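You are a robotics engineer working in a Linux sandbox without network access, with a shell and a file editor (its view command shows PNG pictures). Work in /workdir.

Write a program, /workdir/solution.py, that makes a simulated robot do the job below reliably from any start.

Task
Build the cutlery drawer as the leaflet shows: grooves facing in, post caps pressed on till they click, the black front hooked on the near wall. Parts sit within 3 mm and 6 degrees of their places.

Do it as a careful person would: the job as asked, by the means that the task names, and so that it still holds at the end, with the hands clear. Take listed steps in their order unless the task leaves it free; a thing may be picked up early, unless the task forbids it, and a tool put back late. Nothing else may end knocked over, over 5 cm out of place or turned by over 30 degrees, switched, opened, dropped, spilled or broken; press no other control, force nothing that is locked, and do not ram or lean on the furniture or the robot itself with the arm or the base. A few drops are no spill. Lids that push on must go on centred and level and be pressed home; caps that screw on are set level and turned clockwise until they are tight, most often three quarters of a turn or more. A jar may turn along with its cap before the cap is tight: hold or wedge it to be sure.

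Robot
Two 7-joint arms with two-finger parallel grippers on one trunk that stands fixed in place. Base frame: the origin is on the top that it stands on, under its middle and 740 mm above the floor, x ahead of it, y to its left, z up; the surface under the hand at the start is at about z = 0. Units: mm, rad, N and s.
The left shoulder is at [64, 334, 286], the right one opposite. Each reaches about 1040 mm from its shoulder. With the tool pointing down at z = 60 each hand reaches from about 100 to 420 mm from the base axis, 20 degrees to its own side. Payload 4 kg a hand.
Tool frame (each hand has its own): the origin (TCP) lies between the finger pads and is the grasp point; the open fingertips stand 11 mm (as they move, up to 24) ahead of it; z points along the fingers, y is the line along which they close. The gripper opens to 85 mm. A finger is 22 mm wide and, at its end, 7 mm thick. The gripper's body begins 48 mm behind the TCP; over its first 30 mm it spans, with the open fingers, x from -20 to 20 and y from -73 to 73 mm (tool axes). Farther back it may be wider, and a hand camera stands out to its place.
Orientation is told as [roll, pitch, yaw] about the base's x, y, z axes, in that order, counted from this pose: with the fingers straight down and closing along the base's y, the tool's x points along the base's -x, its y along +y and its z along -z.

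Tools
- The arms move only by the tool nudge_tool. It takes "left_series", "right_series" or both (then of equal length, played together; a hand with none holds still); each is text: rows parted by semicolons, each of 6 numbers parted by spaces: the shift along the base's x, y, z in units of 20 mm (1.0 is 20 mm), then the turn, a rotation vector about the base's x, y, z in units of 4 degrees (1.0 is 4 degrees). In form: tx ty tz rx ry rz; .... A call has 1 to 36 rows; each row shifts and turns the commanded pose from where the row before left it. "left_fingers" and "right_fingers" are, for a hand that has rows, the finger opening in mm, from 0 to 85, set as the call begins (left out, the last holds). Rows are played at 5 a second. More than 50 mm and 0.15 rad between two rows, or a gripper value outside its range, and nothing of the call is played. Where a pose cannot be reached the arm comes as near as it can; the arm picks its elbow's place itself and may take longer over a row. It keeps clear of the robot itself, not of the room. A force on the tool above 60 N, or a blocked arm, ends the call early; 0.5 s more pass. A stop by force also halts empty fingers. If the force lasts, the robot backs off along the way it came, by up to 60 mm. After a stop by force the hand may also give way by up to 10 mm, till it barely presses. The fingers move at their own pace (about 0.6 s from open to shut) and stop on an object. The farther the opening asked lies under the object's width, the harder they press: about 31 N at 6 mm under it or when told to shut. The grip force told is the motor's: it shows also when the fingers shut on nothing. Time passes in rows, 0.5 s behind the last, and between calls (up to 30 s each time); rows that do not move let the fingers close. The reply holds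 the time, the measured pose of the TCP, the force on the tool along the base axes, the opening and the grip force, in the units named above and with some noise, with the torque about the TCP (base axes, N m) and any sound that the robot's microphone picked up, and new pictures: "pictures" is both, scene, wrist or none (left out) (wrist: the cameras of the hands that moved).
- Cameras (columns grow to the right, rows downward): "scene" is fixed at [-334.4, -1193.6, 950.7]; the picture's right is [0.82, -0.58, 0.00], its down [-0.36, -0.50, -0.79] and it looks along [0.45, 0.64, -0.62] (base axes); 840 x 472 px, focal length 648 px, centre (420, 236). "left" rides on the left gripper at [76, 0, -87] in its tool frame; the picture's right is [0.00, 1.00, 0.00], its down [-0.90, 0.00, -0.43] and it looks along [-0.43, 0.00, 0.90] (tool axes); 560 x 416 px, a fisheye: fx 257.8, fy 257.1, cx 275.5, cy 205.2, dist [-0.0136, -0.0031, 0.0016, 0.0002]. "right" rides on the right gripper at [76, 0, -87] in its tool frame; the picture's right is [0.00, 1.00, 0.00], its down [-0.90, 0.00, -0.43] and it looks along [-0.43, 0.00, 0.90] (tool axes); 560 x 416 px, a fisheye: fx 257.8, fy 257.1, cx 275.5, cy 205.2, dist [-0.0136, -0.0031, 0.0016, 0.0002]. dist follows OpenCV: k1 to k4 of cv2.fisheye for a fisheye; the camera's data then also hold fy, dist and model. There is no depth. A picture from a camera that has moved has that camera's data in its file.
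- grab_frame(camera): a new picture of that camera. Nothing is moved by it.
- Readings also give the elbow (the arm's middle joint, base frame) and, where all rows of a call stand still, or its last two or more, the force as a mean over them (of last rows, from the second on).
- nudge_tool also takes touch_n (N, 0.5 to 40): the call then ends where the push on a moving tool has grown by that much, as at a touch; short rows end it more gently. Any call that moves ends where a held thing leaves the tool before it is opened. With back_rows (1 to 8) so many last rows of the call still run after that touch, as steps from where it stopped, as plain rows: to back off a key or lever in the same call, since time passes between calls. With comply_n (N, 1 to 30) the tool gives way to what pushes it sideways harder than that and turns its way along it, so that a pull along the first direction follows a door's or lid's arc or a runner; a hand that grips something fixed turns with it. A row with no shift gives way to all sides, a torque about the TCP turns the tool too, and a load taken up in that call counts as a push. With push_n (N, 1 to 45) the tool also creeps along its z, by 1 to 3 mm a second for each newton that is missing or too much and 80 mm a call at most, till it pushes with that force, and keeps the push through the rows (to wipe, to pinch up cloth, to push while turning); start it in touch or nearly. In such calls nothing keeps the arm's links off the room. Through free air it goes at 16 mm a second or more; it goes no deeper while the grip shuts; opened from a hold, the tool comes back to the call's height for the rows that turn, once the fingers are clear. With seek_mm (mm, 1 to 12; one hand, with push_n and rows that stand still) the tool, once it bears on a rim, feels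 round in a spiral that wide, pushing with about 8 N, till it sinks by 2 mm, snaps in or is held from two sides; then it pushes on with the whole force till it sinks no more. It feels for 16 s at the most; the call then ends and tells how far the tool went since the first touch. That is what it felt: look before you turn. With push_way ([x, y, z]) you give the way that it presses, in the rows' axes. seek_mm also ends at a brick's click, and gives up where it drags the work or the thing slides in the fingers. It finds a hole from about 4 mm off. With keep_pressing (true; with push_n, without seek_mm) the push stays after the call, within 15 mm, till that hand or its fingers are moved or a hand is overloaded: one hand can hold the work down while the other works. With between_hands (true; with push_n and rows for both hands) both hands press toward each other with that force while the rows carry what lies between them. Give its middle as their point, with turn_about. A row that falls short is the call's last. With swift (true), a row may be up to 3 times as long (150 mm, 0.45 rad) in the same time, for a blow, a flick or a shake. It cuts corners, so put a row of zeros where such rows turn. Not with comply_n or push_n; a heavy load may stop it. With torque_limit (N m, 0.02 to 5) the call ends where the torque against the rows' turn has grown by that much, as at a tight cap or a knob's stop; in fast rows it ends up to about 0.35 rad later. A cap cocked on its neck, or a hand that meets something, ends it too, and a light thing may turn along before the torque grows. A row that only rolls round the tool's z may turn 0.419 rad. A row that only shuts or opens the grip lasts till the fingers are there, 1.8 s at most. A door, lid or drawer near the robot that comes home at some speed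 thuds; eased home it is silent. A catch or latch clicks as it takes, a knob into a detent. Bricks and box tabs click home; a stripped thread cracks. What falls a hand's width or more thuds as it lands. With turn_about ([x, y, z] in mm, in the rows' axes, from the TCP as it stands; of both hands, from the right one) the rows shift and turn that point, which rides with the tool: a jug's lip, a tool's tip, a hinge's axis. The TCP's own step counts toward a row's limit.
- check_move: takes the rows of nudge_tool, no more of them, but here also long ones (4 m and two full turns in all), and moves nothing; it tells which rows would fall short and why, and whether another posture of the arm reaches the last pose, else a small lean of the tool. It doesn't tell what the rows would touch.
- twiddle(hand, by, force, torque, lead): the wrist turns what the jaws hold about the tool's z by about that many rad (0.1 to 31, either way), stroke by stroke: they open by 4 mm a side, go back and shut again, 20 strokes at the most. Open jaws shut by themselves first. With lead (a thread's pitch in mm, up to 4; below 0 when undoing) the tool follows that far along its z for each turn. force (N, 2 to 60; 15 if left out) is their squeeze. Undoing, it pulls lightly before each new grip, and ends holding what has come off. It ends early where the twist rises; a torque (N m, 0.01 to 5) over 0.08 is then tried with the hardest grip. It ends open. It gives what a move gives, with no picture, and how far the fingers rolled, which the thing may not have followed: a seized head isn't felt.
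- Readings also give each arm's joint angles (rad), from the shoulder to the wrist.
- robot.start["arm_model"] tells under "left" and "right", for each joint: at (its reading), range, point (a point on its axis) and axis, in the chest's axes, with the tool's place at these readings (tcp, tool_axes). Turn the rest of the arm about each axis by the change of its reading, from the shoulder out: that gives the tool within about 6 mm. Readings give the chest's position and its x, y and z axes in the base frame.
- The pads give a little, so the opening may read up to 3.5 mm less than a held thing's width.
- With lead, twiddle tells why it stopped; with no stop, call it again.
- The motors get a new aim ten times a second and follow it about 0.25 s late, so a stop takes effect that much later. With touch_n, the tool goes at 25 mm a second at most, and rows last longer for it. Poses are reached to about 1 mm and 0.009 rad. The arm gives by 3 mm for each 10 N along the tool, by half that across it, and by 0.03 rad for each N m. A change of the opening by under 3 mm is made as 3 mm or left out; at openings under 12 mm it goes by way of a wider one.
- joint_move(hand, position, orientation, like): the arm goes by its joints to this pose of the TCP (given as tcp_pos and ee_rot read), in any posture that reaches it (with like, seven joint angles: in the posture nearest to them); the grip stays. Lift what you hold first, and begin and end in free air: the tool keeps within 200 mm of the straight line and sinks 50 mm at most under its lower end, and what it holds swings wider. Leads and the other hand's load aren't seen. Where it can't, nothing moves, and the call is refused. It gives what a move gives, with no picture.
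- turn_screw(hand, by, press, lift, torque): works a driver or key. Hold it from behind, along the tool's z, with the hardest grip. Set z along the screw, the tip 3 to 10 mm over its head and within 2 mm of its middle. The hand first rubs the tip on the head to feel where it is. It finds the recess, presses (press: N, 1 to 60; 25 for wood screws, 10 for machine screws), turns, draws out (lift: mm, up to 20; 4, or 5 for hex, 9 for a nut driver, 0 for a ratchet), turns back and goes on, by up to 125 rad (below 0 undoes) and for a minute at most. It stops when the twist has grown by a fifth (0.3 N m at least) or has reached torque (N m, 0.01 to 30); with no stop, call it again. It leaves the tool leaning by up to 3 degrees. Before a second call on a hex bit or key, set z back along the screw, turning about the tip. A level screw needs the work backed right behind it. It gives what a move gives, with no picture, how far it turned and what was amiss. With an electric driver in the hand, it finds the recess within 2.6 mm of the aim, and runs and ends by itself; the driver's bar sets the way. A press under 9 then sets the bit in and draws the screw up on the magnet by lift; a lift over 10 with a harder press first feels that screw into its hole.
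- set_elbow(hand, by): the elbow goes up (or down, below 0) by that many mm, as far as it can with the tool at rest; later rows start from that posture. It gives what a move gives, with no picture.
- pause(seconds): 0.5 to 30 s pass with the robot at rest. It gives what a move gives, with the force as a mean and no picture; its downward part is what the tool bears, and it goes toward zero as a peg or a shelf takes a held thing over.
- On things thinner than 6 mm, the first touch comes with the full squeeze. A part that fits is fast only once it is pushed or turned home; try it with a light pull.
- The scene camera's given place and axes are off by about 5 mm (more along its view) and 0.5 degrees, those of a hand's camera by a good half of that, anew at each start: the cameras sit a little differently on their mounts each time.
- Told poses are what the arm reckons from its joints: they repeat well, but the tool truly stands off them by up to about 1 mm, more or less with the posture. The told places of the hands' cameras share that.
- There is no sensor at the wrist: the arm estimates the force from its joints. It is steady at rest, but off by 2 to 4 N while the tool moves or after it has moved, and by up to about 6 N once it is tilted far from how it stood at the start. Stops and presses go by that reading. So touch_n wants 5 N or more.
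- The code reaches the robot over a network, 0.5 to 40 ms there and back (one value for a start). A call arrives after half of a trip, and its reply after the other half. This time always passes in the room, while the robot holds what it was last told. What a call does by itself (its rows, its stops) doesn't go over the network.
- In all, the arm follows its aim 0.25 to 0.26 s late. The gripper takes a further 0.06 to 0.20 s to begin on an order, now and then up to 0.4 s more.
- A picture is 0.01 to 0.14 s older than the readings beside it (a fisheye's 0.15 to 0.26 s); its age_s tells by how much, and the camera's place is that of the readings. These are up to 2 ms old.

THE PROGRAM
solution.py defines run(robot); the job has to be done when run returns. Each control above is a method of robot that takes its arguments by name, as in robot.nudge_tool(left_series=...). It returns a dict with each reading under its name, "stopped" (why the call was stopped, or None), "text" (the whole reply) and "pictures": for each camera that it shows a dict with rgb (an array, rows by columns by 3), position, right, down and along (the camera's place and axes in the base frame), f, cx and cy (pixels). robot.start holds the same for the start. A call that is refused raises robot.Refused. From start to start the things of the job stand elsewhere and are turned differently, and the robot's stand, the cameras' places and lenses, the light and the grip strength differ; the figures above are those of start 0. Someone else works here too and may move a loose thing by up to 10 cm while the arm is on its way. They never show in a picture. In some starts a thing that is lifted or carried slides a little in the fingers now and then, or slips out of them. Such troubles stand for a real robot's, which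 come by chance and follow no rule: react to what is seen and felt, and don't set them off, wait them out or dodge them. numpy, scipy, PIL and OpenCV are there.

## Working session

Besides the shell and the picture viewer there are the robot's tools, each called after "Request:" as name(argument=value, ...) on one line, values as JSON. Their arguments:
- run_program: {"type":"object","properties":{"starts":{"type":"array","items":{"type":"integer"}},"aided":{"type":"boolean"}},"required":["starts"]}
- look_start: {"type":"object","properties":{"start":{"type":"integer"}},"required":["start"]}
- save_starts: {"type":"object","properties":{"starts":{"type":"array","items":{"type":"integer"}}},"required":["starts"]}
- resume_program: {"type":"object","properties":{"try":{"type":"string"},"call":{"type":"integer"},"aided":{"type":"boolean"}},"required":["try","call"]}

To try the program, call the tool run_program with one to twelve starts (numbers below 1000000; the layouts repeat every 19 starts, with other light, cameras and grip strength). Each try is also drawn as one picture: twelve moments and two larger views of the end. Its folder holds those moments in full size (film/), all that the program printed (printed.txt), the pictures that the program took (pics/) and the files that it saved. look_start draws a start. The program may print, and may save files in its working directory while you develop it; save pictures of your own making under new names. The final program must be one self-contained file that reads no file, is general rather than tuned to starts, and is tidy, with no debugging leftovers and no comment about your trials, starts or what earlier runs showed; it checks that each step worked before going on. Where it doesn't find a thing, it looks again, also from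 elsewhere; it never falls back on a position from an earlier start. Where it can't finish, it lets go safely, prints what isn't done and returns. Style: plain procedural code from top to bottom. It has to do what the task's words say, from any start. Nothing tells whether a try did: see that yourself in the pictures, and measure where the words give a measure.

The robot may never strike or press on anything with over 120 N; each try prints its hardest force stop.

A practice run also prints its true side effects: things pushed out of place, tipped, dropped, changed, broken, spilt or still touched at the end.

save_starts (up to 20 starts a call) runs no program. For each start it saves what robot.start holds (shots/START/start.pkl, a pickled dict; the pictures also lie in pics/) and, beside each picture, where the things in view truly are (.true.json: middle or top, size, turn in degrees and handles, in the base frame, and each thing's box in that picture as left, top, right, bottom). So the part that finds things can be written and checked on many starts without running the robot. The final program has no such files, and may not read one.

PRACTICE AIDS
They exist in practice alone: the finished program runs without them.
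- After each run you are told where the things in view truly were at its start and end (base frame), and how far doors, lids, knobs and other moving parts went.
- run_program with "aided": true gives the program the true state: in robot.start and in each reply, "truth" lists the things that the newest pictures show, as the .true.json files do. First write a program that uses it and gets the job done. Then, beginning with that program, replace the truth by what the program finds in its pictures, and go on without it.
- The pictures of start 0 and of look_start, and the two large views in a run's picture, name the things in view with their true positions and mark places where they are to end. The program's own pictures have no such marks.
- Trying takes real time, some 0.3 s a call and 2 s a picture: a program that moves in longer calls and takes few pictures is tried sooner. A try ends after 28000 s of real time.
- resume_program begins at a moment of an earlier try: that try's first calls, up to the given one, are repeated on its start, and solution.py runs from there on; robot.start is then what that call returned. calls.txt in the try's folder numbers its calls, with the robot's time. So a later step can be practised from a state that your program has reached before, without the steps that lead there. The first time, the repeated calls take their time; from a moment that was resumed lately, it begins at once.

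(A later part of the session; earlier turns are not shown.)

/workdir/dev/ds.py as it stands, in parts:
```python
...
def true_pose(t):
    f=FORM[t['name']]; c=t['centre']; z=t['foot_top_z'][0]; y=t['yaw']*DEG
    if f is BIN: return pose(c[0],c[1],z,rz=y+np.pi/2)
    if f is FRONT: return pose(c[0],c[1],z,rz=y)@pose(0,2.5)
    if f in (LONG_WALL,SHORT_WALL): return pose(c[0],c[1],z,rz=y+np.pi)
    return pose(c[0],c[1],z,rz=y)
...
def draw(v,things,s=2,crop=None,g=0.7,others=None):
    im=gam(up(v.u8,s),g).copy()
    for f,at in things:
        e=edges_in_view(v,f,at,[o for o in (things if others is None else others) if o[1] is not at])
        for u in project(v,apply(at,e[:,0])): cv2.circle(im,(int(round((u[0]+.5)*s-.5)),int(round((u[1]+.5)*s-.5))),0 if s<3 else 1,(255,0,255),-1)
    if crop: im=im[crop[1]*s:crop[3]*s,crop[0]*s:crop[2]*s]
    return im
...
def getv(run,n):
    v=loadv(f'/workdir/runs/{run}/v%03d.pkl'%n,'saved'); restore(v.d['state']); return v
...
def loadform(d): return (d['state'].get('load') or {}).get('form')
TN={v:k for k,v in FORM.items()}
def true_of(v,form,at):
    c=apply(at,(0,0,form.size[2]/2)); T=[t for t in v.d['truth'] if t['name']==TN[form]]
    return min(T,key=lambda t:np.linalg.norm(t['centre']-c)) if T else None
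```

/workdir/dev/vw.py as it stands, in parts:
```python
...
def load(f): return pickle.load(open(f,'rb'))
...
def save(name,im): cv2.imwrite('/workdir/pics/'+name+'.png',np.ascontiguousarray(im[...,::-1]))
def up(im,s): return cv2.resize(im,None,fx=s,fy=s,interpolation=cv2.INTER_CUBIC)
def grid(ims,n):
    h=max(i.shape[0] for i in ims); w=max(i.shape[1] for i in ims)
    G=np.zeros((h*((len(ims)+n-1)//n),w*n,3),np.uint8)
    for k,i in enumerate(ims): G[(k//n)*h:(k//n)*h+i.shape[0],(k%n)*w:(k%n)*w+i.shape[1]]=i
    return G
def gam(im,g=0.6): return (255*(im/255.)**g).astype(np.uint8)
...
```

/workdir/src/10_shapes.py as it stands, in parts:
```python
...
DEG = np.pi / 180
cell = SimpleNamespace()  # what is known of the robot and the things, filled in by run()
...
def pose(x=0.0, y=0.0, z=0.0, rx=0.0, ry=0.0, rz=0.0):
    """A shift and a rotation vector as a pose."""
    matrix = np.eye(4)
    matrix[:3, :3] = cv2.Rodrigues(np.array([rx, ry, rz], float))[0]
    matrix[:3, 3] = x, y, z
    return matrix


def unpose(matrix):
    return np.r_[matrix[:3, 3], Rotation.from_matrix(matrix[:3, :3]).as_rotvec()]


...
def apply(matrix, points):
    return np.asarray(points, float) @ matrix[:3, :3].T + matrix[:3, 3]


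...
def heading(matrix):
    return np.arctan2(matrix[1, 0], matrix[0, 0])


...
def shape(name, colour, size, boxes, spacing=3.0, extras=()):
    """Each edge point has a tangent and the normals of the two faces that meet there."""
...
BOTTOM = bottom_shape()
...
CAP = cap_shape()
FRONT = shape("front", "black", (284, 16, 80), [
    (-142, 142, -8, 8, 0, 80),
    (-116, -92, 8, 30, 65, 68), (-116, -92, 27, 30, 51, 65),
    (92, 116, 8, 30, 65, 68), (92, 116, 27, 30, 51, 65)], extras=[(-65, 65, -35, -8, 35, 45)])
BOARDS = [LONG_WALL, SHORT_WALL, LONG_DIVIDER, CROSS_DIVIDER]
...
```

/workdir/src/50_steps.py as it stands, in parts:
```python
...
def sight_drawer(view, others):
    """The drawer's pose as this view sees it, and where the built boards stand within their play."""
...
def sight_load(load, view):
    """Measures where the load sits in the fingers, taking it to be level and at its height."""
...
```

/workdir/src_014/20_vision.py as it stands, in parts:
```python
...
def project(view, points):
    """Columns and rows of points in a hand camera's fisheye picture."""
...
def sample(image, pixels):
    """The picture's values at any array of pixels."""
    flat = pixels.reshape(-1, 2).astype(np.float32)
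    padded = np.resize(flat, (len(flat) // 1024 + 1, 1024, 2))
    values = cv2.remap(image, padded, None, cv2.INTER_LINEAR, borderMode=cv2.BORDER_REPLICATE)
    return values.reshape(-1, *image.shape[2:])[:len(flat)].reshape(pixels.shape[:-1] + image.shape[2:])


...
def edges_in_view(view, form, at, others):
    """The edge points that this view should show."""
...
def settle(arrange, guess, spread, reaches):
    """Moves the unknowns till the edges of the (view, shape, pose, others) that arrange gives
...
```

View /workdir/pics/a.png

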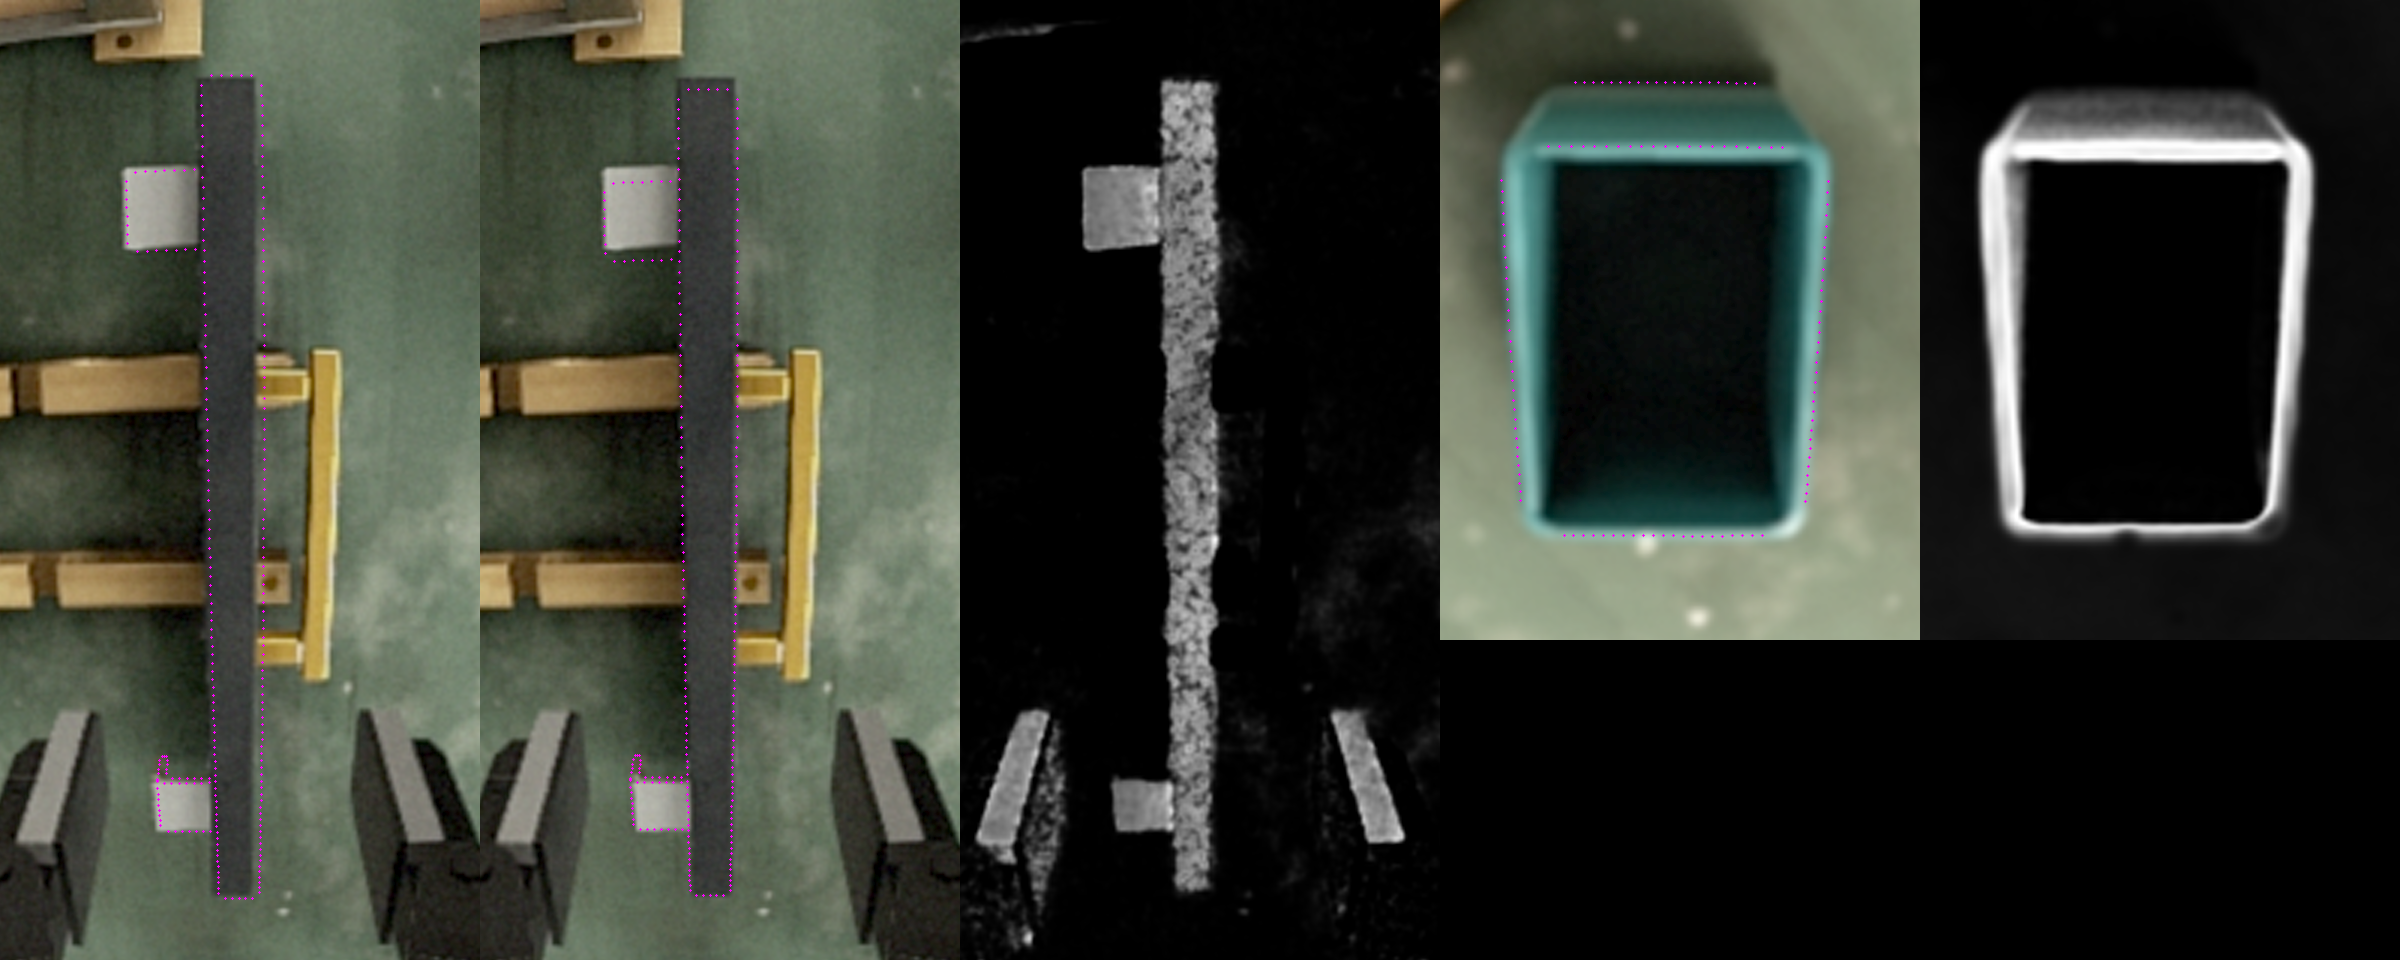

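```bash
cd /workdir && cat >> dev/ds.py <<'EOF'
R15=['015_start%d'%k for k in (19,20,24,34,21,23,27,25)]
R13=['012_start0','012_start1','013_start0','013_start1','013_start5','013_start15']
def index(runs):
    out=[]
    for run in runs:
        p=f'/workdir/runs/{run}/index.pkl'
        if not os.path.exists(p):
            L=[]
            for f in sorted(glob.glob(f'/workdir/runs/{run}/v[0-9]*.pkl')):
                d=pickle.load(open(f,'rb')); L.append((int(f[-7:-4]),d['tag'],loadform(d),len(d['state']['built']),bool(d.get('truth')),d['tool'][2,3]))
            pickle.dump(L,open(p,'wb'))
        out+=[(run,*r) for r in pickle.load(open(p,'rb'))]
    return out
EOF
cat > /tmp/g1.py <<'EOF'
exec(open('/workdir/dev/ds.py').read())
def width(v,at,z,half,xs,g):
    P=apply(at,np.array([[(x,y,z) for y in np.arange(-half-5,half+5.01,0.05)] for x in xs]))
    c=sample((v.rgb/255)**g,project(v,P)); out=[]
    px=np.linalg.norm(np.diff(project(v,P[0,[0,20]]),axis=0))
    for row in c.reshape(-1,5,*c.shape[1:]).mean(1):
        s=np.linalg.norm(gaussian_filter1d(row,0.6/px/0.05,axis=0,order=1),axis=1); n=len(s)
        a=s[60:140].argmax()+60; b=s[n-140:n-60].argmax()+n-140; out.append((b-a)*0.05)
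    return np.median(out),px
for run,n,tag,lf,nb,tr,z in index(R15):
    if nb==14 and tag in('enter','approach'):
        v=getv(run,n); T=[t for t in v.d['truth'] if t['name']==TN[FRONT]]
        if not T or T[0]['tilt']>1: continue
        at=true_pose(T[0]); eye=apply(np.linalg.inv(at),v.camera[:3,3])
        xs=eye[0]+np.linspace(-25,40,30)
        print(run,n,tag,np.round(eye),[np.round(width(v,at,80,8,xs,g),2) for g in (1,2.2)])
EOF
python /tmp/g1.py | head -40
```

```text
015_start19 78 approach [909. 132. 209.] [array([16.25,  1.93]), array([16.25,  1.93])]
015_start19 81 approach [1062.    7.  317.] [array([15.65,  1.07]), array([14.82,  1.07])]
015_start19 84 approach [997. -56. 208.] [array([17.77,  1.7 ]), array([17.5,  1.7])]
015_start19 99 approach [ 74.   0. 291.] [array([15.25,  1.23]), array([15.73,  1.23])]
015_start19 102 approach [ -41. -275.  282.] [array([16.85,  0.49]), array([17.02,  0.49])]
015_start34 76 approach [ 85.   2. 295.] [array([15.12,  1.21]), array([15.58,  1.21])]
015_start34 77 enter [ 79.  -0. 185.] [array([15.7 ,  2.38]), array([15.95,  2.38])]
015_start34 78 enter [ 79.   1. 184.] [array([15.58,  2.38]), array([15.68,  2.38])]
015_start34 79 enter [ 79.   1. 184.] [array([15.6 ,  2.39]), array([15.88,  2.39])]
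015_start21 86 approach [ 77.  -4. 291.] [array([15.7 ,  1.23]), array([15.82,  1.23])]
015_start21 87 enter [ 78.  -4. 180.] [array([15.78,  2.5 ]), array([15.98,  2.5 ])]
015_start21 88 enter [ 78.  -4. 180.] [array([15.6 ,  2.51]), array([15.75,  2.51])]
015_start21 89 enter [ 78.  -3. 180.] [array([15.42,  2.49]), array([15.85,  2.49])]
015_start23 74 approach [-78.  -0. 288.] [array([15.18,  1.29]), array([15.9 ,  1.29])]
015_start23 75 enter [-76.  -1. 178.] [array([16.1 ,  2.71]), array([16.33,  2.71])]
015_start23 76 approach [-78.   2. 288.] [array([15.85,  1.28]), array([15.68,  1.28])]
015_start23 77 enter [-78.   0. 177.] [array([16.05,  2.71]), array([16.08,  2.71])]
015_start23 78 enter [-77.  -0. 178.] [array([15.95,  2.71]), array([16.02,  2.71])]
015_start27 72 approach [ 70.   1. 284.] [array([14.82,  1.27]), array([15.05,  1.27])]
015_start27 73 enter [ 69.   2. 173.] [array([15.62,  2.64]), array([15.92,  2.64])]
015_start27 74 enter [ 69.   2. 172.] [array([15.52,  2.65]), array([15.73,  2.65])]
015_start27 75 enter [ 69.   2. 173.] [array([15.65,  2.64]), array([15.9 ,  2.64])]
015_start27 76 approach [ 68.   2. 284.] [array([14.9 ,  1.27]), array([15.2 ,  1.27])]
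015_start27 77 enter [ 70.   2. 173.] [array([15.58,  2.64]), array([15.92,  2.64])]
015_start27 78 enter [ 71.   2. 173.] [array([15.68,  2.63]), array([15.82,  2.63])]
015_start27 79 enter [ 71.   2. 173.] [array([15.65,  2.64]), array([15.9 ,  2.64])]
015_start27 80 approach [ 71.   1. 286.] [array([14.9 ,  1.26]), array([15.15,  1.26])]
015_start27 81 enter [ 70.   3. 174.] [array([15.65,  2.61]), array([15.98,  2.61])]
015_start27 82 enter [ 71.   2. 174.] [array([16.45,  2.61]), array([16.98,  2.61])]
```

```bash
cd /workdir && cat > /tmp/g2.py <<'EOF'
exec(open('/workdir/dev/ds.py').read())
for R in R15:
    out=[]
    for run,n,tag,lf,nb,tr,z in index([R]):
        d=pickle.load(open(f'/workdir/runs/{run}/v%03d.pkl'%n,'rb'))
        for t in d['truth'] or []:
            if t['name']=='drawer bottom':
                k=(tuple(t['centre']),t['yaw'])
                if not out or out[-1][1]!=k: out.append((n,k))
    s=pickle.load(open(f'/workdir/runs/{R}/s00.pkl','rb'))
    print(R,np.round(unpose(s['drawer'])[:3],2),round(heading(s['drawer'])/DEG,2),out[:12])
    print('   ',{h:np.round(unpose(m)*(1,1,1,57.3,57.3,57.3),2) for h,m in s['mount'].items()})
EOF
python /tmp/g2.py; ls runs/015_start24; python - <<'EOF'
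exec(open('/workdir/dev/ds.py').read())
ims=[]
for run,n in (('015_start34',77),('015_start21',58),('015_start27',82),('015_start23',75)):
    v=getv(run,n); l=cell.load; print(v.tag,l.form.name); ims.append(draw(v,[(l.form,v.tool@l.held)],2,(140,0,420,400)))
save('a',grid(ims,4))
EOF
```

```text
015_start19 [ 340.85 -278.43   -0.07] 0.03 [(6, ((340.0, -280.0, 40.0), -90.0)), (23, ((340.0, -279.0, 40.0), -90.0)), (25, ((340.0, -280.0, 40.0), -90.0)), (28, ((340.0, -279.0, 40.0), -90.0)), (36, ((340.0, -280.0, 40.0), -90.0)), (54, ((340.0, -279.0, 40.0), -90.0)), (58, ((340.0, -280.0, 40.0), -90.0)), (59, ((340.0, -279.0, 40.0), -90.0)), (71, ((340.0, -280.0, 40.0), -90.0))]
    {'left': array([-1.6 ,  0.23, -2.79, -0.53,  0.41, -0.33]), 'right': array([-0.05, -0.72,  1.71, -0.33, -0.  , -0.03])}
015_start20 [390.41 168.62   0.18] -0.15 [(2, ((390.0, 170.0, 40.0), -90.0))]
    {'left': array([-0.01,  0.15,  5.13, -0.05,  0.42, -0.35]), 'right': array([ 1.87, -0.93, -3.4 , -0.52,  0.13, -0.02])}
015_start24 [340.18 220.11  -0.2 ] -0.19 [(2, ((340.0, 220.0, 40.0), -90.0)), (21, ((341.0, 219.0, 40.0), -90.0)), (23, ((340.0, 220.0, 40.0), -90.0)), (24, ((340.0, 219.0, 40.0), -90.0)), (27, ((340.0, 220.0, 40.0), -90.0))]
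    {'left': array([ 0.52, -1.  , -2.74, -0.19, -0.17,  0.17]), 'right': array([ 1.18, -0.95, -1.99, -0.39, -0.17,  0.07])}
015_start34 [ 340.85 -280.65   -0.3 ] -0.15 [(6, ((340.0, -280.0, 40.0), -90.0)), (75, ((340.0, -279.0, 40.0), -90.0))]
    {'left': array([ 0.7 , -2.72, -8.18, -0.01, -0.15,  0.33]), 'right': array([-0.22, -3.01, -1.66, -0.36, -0.02, -0.21])}
015_start21 [ 339.47 -279.86   -0.2 ] -0.11 [(6, ((340.0, -280.0, 40.0), -90.0))]
    {'left': array([ 5.57,  0.2 , -1.58,  0.17, -0.11,  0.26]), 'right': array([ 1.24,  0.11, -1.52, -0.05, -0.29,  0.52])}
015_start23 [390.87 169.87   0.44] -0.04 [(2, ((390.0, 170.0, 40.0), -90.0)), (68, ((390.0, 171.0, 40.0), -90.0)), (70, ((390.0, 170.0, 40.0), -90.0)), (73, ((389.0, 170.0, 40.0), -90.0))]
    {'left': array([-1.45, -1.76,  2.25,  0.04,  0.03,  0.02]), 'right': array([ 0.73, -3.98,  2.39, -0.11,  0.15, -0.25])}
015_start27 [ 340.19 -278.7     0.38] -0.04 [(6, ((340.0, -280.0, 40.0), -90.0)), (71, ((340.0, -279.0, 40.0), -90.0)), (82, ((341.0, -279.0, 40.0), -90.0))]
    {'left': array([-0.65,  1.45,  6.67, -0.08,  0.25, -0.22]), 'right': array([-0.43, -1.12,  0.92, -0.46,  0.17,  0.17])}
015_start25 [389.47 170.46  -0.04] -0.04 [(2, ((390.0, 170.0, 40.0), -90.0))]
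    {'left': array([ 0.98,  4.29,  1.48, -0.22, -0.31, -0.26]), 'right': array([-1.97,  0.56,  1.53, -0.2 ,  0.12,  0.14])}
calls.txt
film
film.png
index.pkl
log.txt
pics
printed.txt
s00.pkl
s01.pkl
solution.py
v001.pkl
v002.pkl
v003.pkl
v004.pkl
v005.pkl
v006.pkl
v007.pkl
v008.pkl
v009.pkl
v010.pkl
v011.pkl
v012.pkl
v013.pkl
v014.pkl
v015.pkl
v016.pkl
v017.pkl
v018.pkl
v019.pkl
v020.pkl
v021.pkl
v022.pkl
v023.pkl
v024.pkl
v025.pkl
v026.pkl
v027.pkl
v028.pkl
v029.pkl
v030.pkl
v031.pkl
v032.pkl
v033.pkl
v034.pkl
v035.pkl
v036.pkl
v037.pkl
v038.pkl
v039.pkl
v040.pkl
v041.pkl
v042.pkl
v043.pkl
v044.pkl
v045.pkl
v046.pkl
v047.pkl
v048.pkl
v049.pkl
v050.pkl
v051.pkl
enter front
enter bin
enter front
enter front
```

View /workdir/pics/a.png

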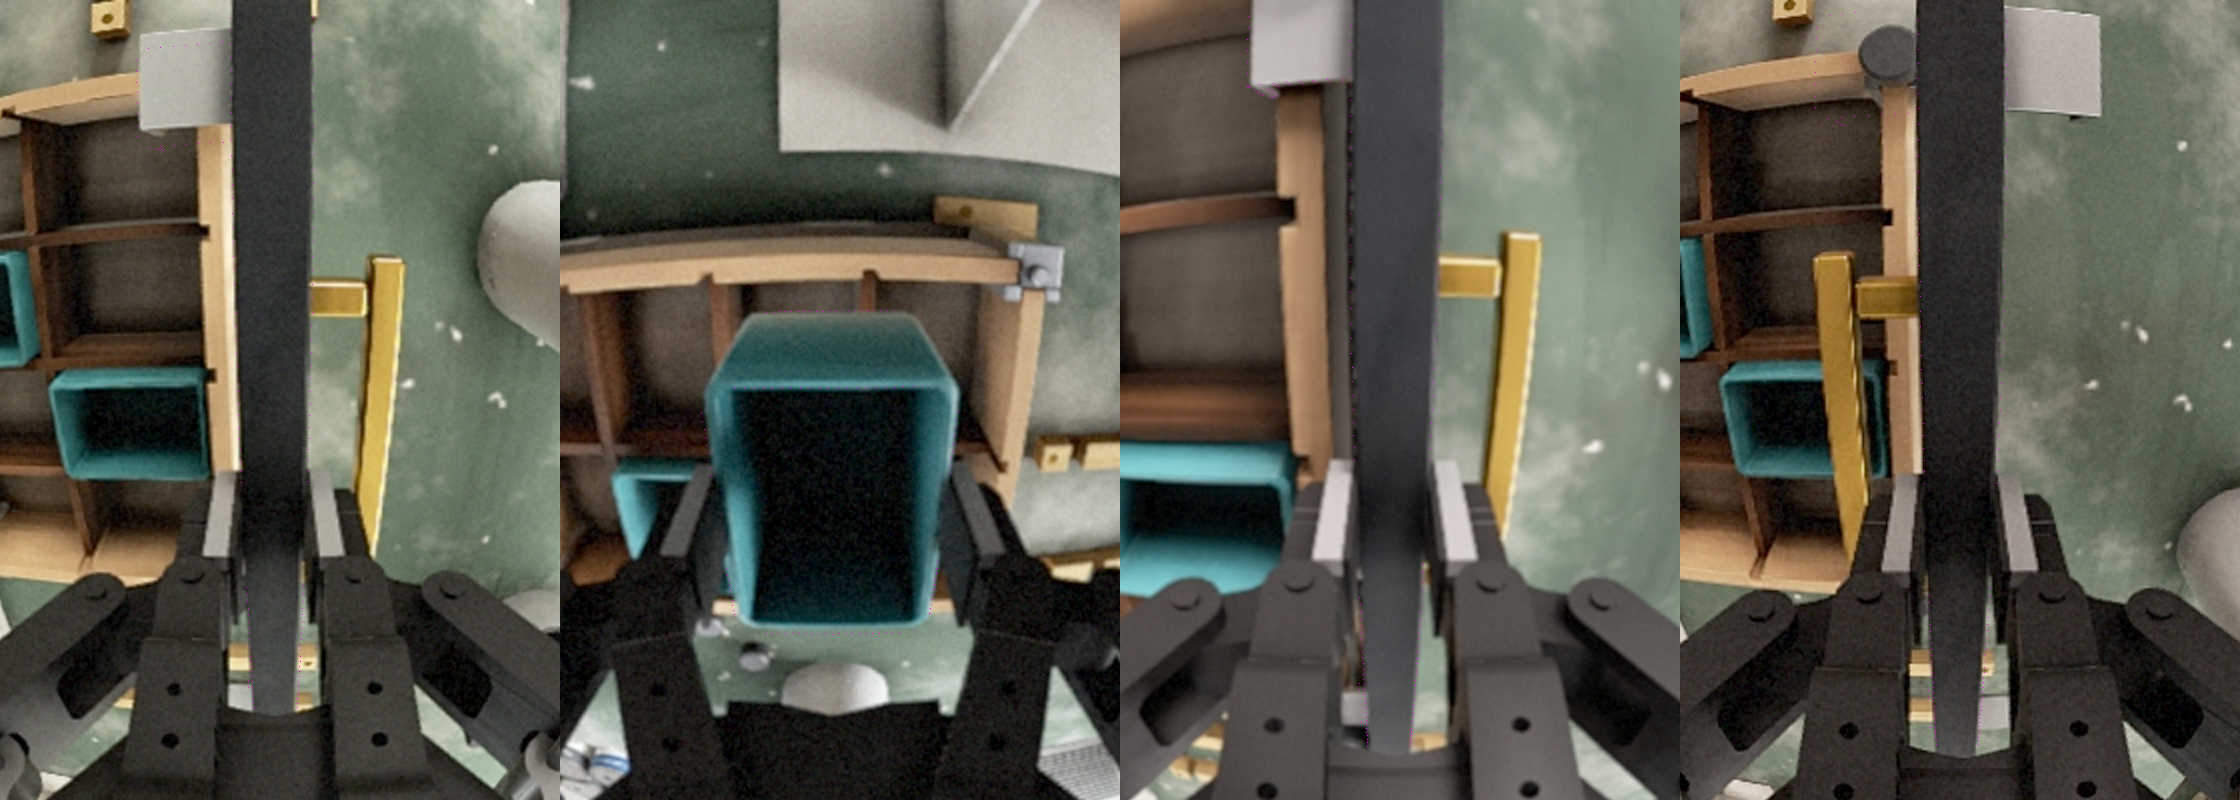

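```bash
cd /workdir && cat > /tmp/g3.py <<'EOF'
exec(open('/workdir/dev/ds.py').read())
def trace(*a): pass
def sd(view, others, base):
    def placed(values):
        drawer, shifts = cell.drawer @ pose(*values[:6]), values[6:].reshape(-1, 2)
        return [(BOTTOM, drawer)] + [(form, drawer @ seat @ pose(*shift)) for (form, seat), shift in zip(cell.built, shifts)]
    def arrange(values):
        things = placed(values)
        return [(view, form, at, [other for other in things + others if other[1] is not at]) for form, at in things if form in BOARDS + [BOTTOM]]
    spread = list(base) + [play * (form in BOARDS) for form, _ in cell.built for play in (0.8, 0.4)]
    values, _, found = settle(arrange, np.zeros(len(spread)), spread, (8, 5, 3, 2, 1.5))
    return placed(values)[0][1]
VAR={'now':[2,2,1.5,.002,.002,.008],'z.15':[2,2,.15,.0005,.0005,.008],'z0':[2,2,0,0,0,.008],'tight':[.3,.3,.1,.0003,.0003,.002]}
rows=[]
last=None
for run,n,tag,lf,nb,tr,z in index(R15[int(sys.argv[1])::2]):
    if tag not in('enter','press_on') or (last==(run,n-1)): 
        last=(run,n) if tag in('enter','press_on') else None
        continue
    last=(run,n)
    v=getv(run,n); l=cell.load
    if l.form in (FRONT,): continue
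    t=true_of(v,l.form,v.tool@l.held); D=[t for t in v.d['truth'] if t['name']=='drawer bottom']
    if not D or not t: continue
    if l.form is not CAP: sight_load(l,v)
    ep=apply(v.tool@l.held,(0,0,l.form.size[2]/2))-t['centre']
    Dt=pose(*D[0]['centre'][:2])
    e={'none':apply(cell.drawer,l.seat[:3,3])-apply(Dt,l.seat[:3,3])}
    for k,b in VAR.items(): e[k]=apply(sd(v,[(l.form,v.tool@l.held)],b),l.seat[:3,3])-apply(Dt,l.seat[:3,3])
    Rm=l.seat[:3,:3] if l.form is not CAP else np.eye(3)
    rows.append((run,n,l.form.name,l.hand,ep@Rm,{k:(x-ep)@Rm for k,x in e.items()}))
pickle.dump(rows,open('/tmp/g3_%s.pkl'%sys.argv[1],'wb'))
EOF
cat > /tmp/g3s.py <<'EOF'
import pickle,numpy as np
np.set_printoptions(suppress=True,linewidth=200,precision=2)
rows=sum((pickle.load(open('/tmp/g3_%d.pkl'%k,'rb')) for k in (0,1)),[])
for nm in dict.fromkeys(r[2] for r in rows):
    R=[r for r in rows if r[2]==nm]; print(nm,len(R),'part err rms',np.sqrt(np.mean([r[4]**2 for r in R],0)))
    for k in R[0][5]:
        E=np.array([r[5][k] for r in R]); print('   %-8s'%k,'rms',np.sqrt((E**2).mean(0)),'max',np.abs(E).max(0),'mean',E.mean(0))
for r in rows:
    if r[2]=='long wall': print(r[0],r[1],r[3],r[4],*[np.round(x[:2],1) for x in r[5].values()])
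EOF
export OMP_NUM_THREADS=1; python /tmp/g3.py 0 & python /tmp/g3.py 1; wait; python /tmp/g3s.py
```

```text
long wall 18 part err rms [0.89 0.54 0.39]
   none     rms [1.08 0.77 0.45] max [3.48 1.63 1.03] mean [-0.31  0.18 -0.  ]
   now      rms [0.99 0.99 0.9 ] max [2.68 2.61 2.22] mean [-0.44  0.43 -0.24]
   z.15     rms [1.11 0.87 0.47] max [3.21 2.36 0.95] mean [-0.56  0.31 -0.01]
   z0       rms [1.13 0.88 0.45] max [3.21 2.29 1.03] mean [-0.56  0.32 -0.  ]
   tight    rms [0.96 0.7  0.46] max [3.03 1.38 0.97] mean [-0.42  0.22 -0.01]
short wall 15 part err rms [0.59 0.8  3.98]
   none     rms [1.04 1.11 4.06] max [ 2.18  2.51 15.64] mean [-0.12  0.18 -1.17]
   now      rms [0.72 0.65 3.84] max [ 1.72  1.24 14.76] mean [-0.07 -0.06 -1.11]
   z.15     rms [0.74 0.68 4.  ] max [ 1.76  1.19 15.44] mean [-0.08 -0.08 -1.15]
   z0       rms [0.75 0.7  4.06] max [ 1.79  1.22 15.64] mean [-0.08 -0.09 -1.17]
   tight    rms [0.78 0.84 4.04] max [ 2.    2.08 15.56] mean [-0.1   0.05 -1.17]
long divider 7 part err rms [0.83 0.4  0.47]
   none     rms [0.73 0.68 0.63] max [1.57 1.29 1.25] mean [-0.3  -0.25  0.37]
   now      rms [0.59 0.35 0.71] max [1.05 0.57 1.03] mean [-0.46 -0.23  0.08]
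   z.15     rms [0.57 0.32 0.6 ] max [0.97 0.61 1.07] mean [-0.43 -0.21  0.29]
   z0       rms [0.57 0.33 0.63] max [0.95 0.64 1.25] mean [-0.43 -0.25  0.37]
   tight    rms [0.54 0.34 0.61] max [1.02 0.55 1.16] mean [-0.39 -0.2   0.33]
cross divider 22 part err rms [0.81 0.81 0.54]
   none     rms [1.06 0.96 0.5 ] max [2.17 2.29 1.44] mean [0.25 0.48 0.17]
   now      rms [1.19 0.46 0.62] max [1.98 0.98 1.53] mean [ 0.39 -0.04  0.21]
   z.15     rms [1.17 0.45 0.54] max [1.98 0.92 1.35] mean [ 0.38 -0.04  0.21]
   z0       rms [1.14 0.48 0.5 ] max [2.   1.1  1.44] mean [ 0.36 -0.05  0.17]
   tight    rms [1.1  0.52 0.51] max [1.86 1.42 1.39] mean [0.33 0.08 0.2 ]
bin 17 part err rms [1.05 0.69 1.21]
   none     rms [1.3  1.06 1.43] max [2.28 2.09 2.39] mean [ 0.51 -0.15 -0.38]
   now      rms [1.22 0.53 1.46] max [2.53 0.93 2.71] mean [ 0.44  0.1  -0.37]
   z.15     rms [1.23 0.52 1.44] max [2.54 0.89 2.48] mean [ 0.44  0.09 -0.38]
   z0       rms [1.24 0.51 1.43] max [2.54 0.88 2.39] mean [ 0.44  0.09 -0.38]
   tight    rms [1.2  0.52 1.43] max [2.36 1.05 2.44] mean [ 0.44  0.03 -0.38]
post cap 21 part err rms [0.92 1.11 0.34]
   none     rms [0.83 1.49 0.41] max [2.4  4.22 0.82] mean [-0.11 -0.19  0.13]
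   now      rms [1.85 2.19 2.35] max [3.52 4.51 4.59] mean [1.08 0.85 1.53]
   z.15     rms [0.96 1.28 0.41] max [1.98 3.18 0.77] mean [ 0.21 -0.06  0.17]
   z0       rms [0.97 1.28 0.41] max [2.01 3.2  0.82] mean [ 0.18 -0.09  0.13]
   tight    rms [0.85 1.29 0.41] max [2.03 3.48 0.81] mean [-0.01 -0.18  0.14]
015_start19 16 right [-0.16  0.44  0.17] [ 1.8 -1.3] [ 0.1 -0.1] [ 0.1 -0. ] [ 0.1 -0. ] [ 0.8 -0.4]
015_start19 20 left [ 1.96 -0.16 -0.05] [-3.5  1. ] [-2.7  1.5] [-3.2  0.9] [-3.2  1. ] [-3.  1.]
015_start19 23 left [1.06 0.64 0.05] [-1.6  0.2] [-2.1  0.2] [-2.5 -0.1] [-2.5 -0.1] [-1.9  0.1]
015_start24 16 left [ 0.52 -0.25 -0.07] [-0.7  0.1] [-0.5 -0. ] [-0.4 -0.1] [-0.4 -0.1] [-0.5 -0. ]
015_start24 20 left [-0.64  0.09 -0.03] [0.2 0.1] [0.8 1.8] [0.4 1.1] [0.5 1.1] [0.2 0.2]
015_start24 23 left [-0.49 -0.78  0.05] [0.1 1. ] [0.5 2.6] [-0.1  2.4] [-0.1  2.3] [0.  1.4]
015_start21 16 right [ 0.34 -1.1   0.3 ] [-0.4  1.6] [-1.1  0.7] [-1.1  0.7] [-1.1  0.7] [-0.9  0.9]
015_start21 20 left [-0.16 -0.41 -0.16] [-0.1 -0.1] [-0.2  0.3] [-0.2  0.3] [-0.3  0.3] [-0.2  0.2]
015_start27 16 right [0.75 0.7  0.3 ] [ 0.5 -0.9] [-0.4 -1.2] [-0.3 -1.5] [-0.3 -1.6] [-0.2 -1.3]
015_start27 20 left [-1.22 -0.7   0.33] [-0.1  0.9] [0. 1.] [0.1 1. ] [0.1 1. ] [0.1 1. ]
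015_start20 16 left [-1.43 -0.01 -0.75] [-0.2 -0.4] [ 0.1 -0.3] [ 0.1 -0.3] [ 0.1 -0.3] [ 0.1 -0.3]
015_start20 20 left [1.81 0.05 0.62] [-0.7  0.4] [-0.3  0.5] [-0.3  0.4] [-0.3  0.4] [-0.4  0.4]
015_start34 16 right [ 0.32 -0.36  0.73] [-1.2 -0.5] [-0.9 -0.2] [-0.9 -0.1] [-0.9 -0.1] [-0.9 -0.2]
015_start34 20 left [ 0.31 -0.56 -0.39] [0.1 1.4] [0.  1.2] [0.  1.2] [0.  1.2] [0.  1.3]
015_start23 16 left [ 0.19 -0.44 -0.27] [-0.4 -0.4] [-0.1 -0.4] [-0.2 -0.3] [-0.2 -0.3] [-0.2 -0.3]
015_start23 20 left [0.01 0.54 0.19] [0.1 0.3] [0.1 0.3] [0.  0.4] [-0.   0.5] [-0.   0.4]
015_start25 16 left [ 0.14  0.6  -0.79] [ 0.3 -0.1] [ 0.2 -0.2] [ 0.2 -0.2] [ 0.3 -0.1] [ 0.2 -0.1]
015_start25 20 left [-0.81 -0.48 -0.06] [ 0.3 -0.1] [-1.6 -0.1] [-1.7 -0.3] [-1.8 -0.3] [-0.6 -0.2]
```

```bash
cd /workdir && cat > /tmp/g3t.py <<'EOF'
exec(open('/workdir/dev/ds.py').read())
np.set_printoptions(precision=1)
rows=sum((pickle.load(open('/tmp/g3_%d.pkl'%k,'rb')) for k in (0,1)),[])
import collections
B=collections.defaultdict(list)
for r in rows:
    if r[2]=='post cap': continue
    v=getv(r[0],r[1]); l=cell.load; s=np.sign(l.held[0,0])
    B[r[0],r[3]].append('%s %+.1f/%+.1f'%(''.join(w[0] for w in r[2].split()),s*r[4][0],s*r[5]['z.15'][0]))
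    B[r[2]].append((s*r[4][0],s*r[5]['z.15'][0],s*r[5]['now'][0]))
for k,x in B.items():
    if isinstance(k,tuple): print(k,' '.join(x))
for k,x in B.items():
    if not isinstance(k,tuple): print(k,np.round(np.mean(x,0),2).tolist(),np.round(np.std(x,0),2).tolist())
EOF
python /tmp/g3t.py
```

```text
('015_start19', 'right') lw -0.2/+0.1 sw +0.1/+0.0 sw -1.1/+0.1 ld +0.6/-0.9 cd -1.0/+0.7 cd -1.3/+1.5 cd -0.7/+0.8 b +0.3/-0.4 b -0.1/+0.3
('015_start19', 'left') lw +2.0/-3.2 lw +1.1/-2.5
('015_start24', 'left') lw +0.5/-0.4 lw -0.6/+0.4 lw -0.5/-0.1
('015_start21', 'right') lw +0.3/-1.1 sw -0.1/-0.3 sw -0.0/+0.4 ld +0.3/-0.5 cd +0.5/-0.0 cd +0.6/-0.0 cd +0.3/+0.5 b +0.7/-0.2 b +0.1/+0.7 b +1.3/-0.6 b +0.1/+0.5 b +0.9/-0.2 b +1.0/-0.4
('015_start21', 'left') lw -0.2/-0.2
('015_start27', 'right') lw +0.7/-0.3 sw -0.1/-0.2 sw -0.3/+1.0 ld +0.5/-0.3 cd -1.0/+2.0 cd -0.6/+1.9 cd -0.8/+1.9 b -0.4/+1.2 b -1.5/+2.5 b -1.3/+2.3
('015_start27', 'left') lw -1.2/+0.1
('015_start20', 'left') lw -1.4/+0.1 lw +1.8/-0.3 sw -0.0/+0.6 sw -0.4/+1.0 ld -1.4/+0.1 cd -1.2/+1.3 cd -0.1/+0.9 cd +0.7/+0.3
('015_start34', 'right') lw +0.3/-0.9 sw +0.6/-1.2 sw +1.0/-1.8 sw -0.7/+0.8 ld +0.9/-1.0 cd -0.7/+1.2 cd +0.3/+0.8 cd -0.1/+1.0 b -0.4/+1.5 b -0.5/+1.5
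('015_start34', 'left') lw +0.3/+0.0
('015_start23', 'left') lw -0.2/+0.2 lw -0.0/-0.0 sw +0.8/+0.3 sw +0.8/+0.5 ld +0.4/-0.3 cd -1.3/+1.1 cd -0.2/+1.4 cd +0.6/+0.7 cd +0.6/+1.2 b +0.1/+1.1 b -0.6/+1.8
('015_start25', 'left') lw +0.1/+0.2 lw -0.8/-1.7 sw -0.2/+0.4 sw -0.8/-0.3 ld -1.1/+0.1 cd -0.1/+1.0 cd -1.0/+0.7 cd -1.6/+1.6 b -1.3/+1.1
('015_start25', 'right') b -2.8/+0.7
long wall [0.12, -0.54, -0.44] [0.88, 0.97, 0.89]
short wall [-0.03, 0.09, 0.11] [0.59, 0.74, 0.72]
long divider [0.04, -0.41, -0.43] [0.83, 0.4, 0.41]
cross divider [-0.37, 1.03, 1.03] [0.72, 0.56, 0.6]
bin [-0.27, 0.8, 0.77] [1.02, 0.94, 0.95]
```

```bash
cd /workdir && cat > /tmp/v3.py <<'EOF'
exec(open('/workdir/dev/ds.py').read())
ims=[]
for run,n in (('015_start19',20),('015_start24',23)):
    v=getv(run,n); l=cell.load; sight_load(l,v)
    th=sight_drawer(v,[(l.form,v.tool@l.held)])+[(l.form,v.tool@l.held)]
    print(v.d['truth'] and true_of(v,l.form,v.tool@l.held), np.round(unpose(v.tool),2))
    im=gam(up(v.u8,3),0.7).copy()
    for f,at in th:
        e=edges_in_view(v,f,at,[o for o in th if o[1] is not at])
        for u in project(v,apply(at,e[:,0])): cv2.circle(im,(int(round((u[0]+.5)*3-.5)),int(round((u[1]+.5)*3-.5))),1,(255,0,255),-1)
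    ims.append(im[:1100,100:1580])
    save('a%d'%len(ims),ims[-1])
EOF
python /tmp/v3.py
```

```text
# held [0.   0.21 0.  ] [ 0.    0.   -0.53] 80 0.91
# shift -0.43
# drawer [ 0.5 -1.1 -0.3] [ 0.14  0.02 -0.18] 521 0.78 [-0.7  0.3]
{'name': 'long drawer wall', 'centre': [249.0, -276.0, 125.0], 'size': [245.0, 10.0, 60.0], 'yaw': 91.0, 'tilt': 1, 'foot_top_z': [93.0, 157.0]} [ 249.2  -278.4   152.4     2.22   -2.21    0.  ]
# held [0.   0.39 0.  ] [ 0.    0.   -0.06] 92 0.86
# shift -0.5
# drawer [ 1.6 -0.4 -2. ] [0.03 0.03 0.03] 509 0.74 [-0.3  0.5]
{'name': 'long drawer wall', 'centre': [252.0, 220.0, 125.0], 'size': [245.0, 10.0, 60.0], 'yaw': 90.0, 'tilt': 0, 'foot_top_z': [95.0, 155.0]} [251.5  217.5  153.9   -2.16   2.18   0.1 ]
```

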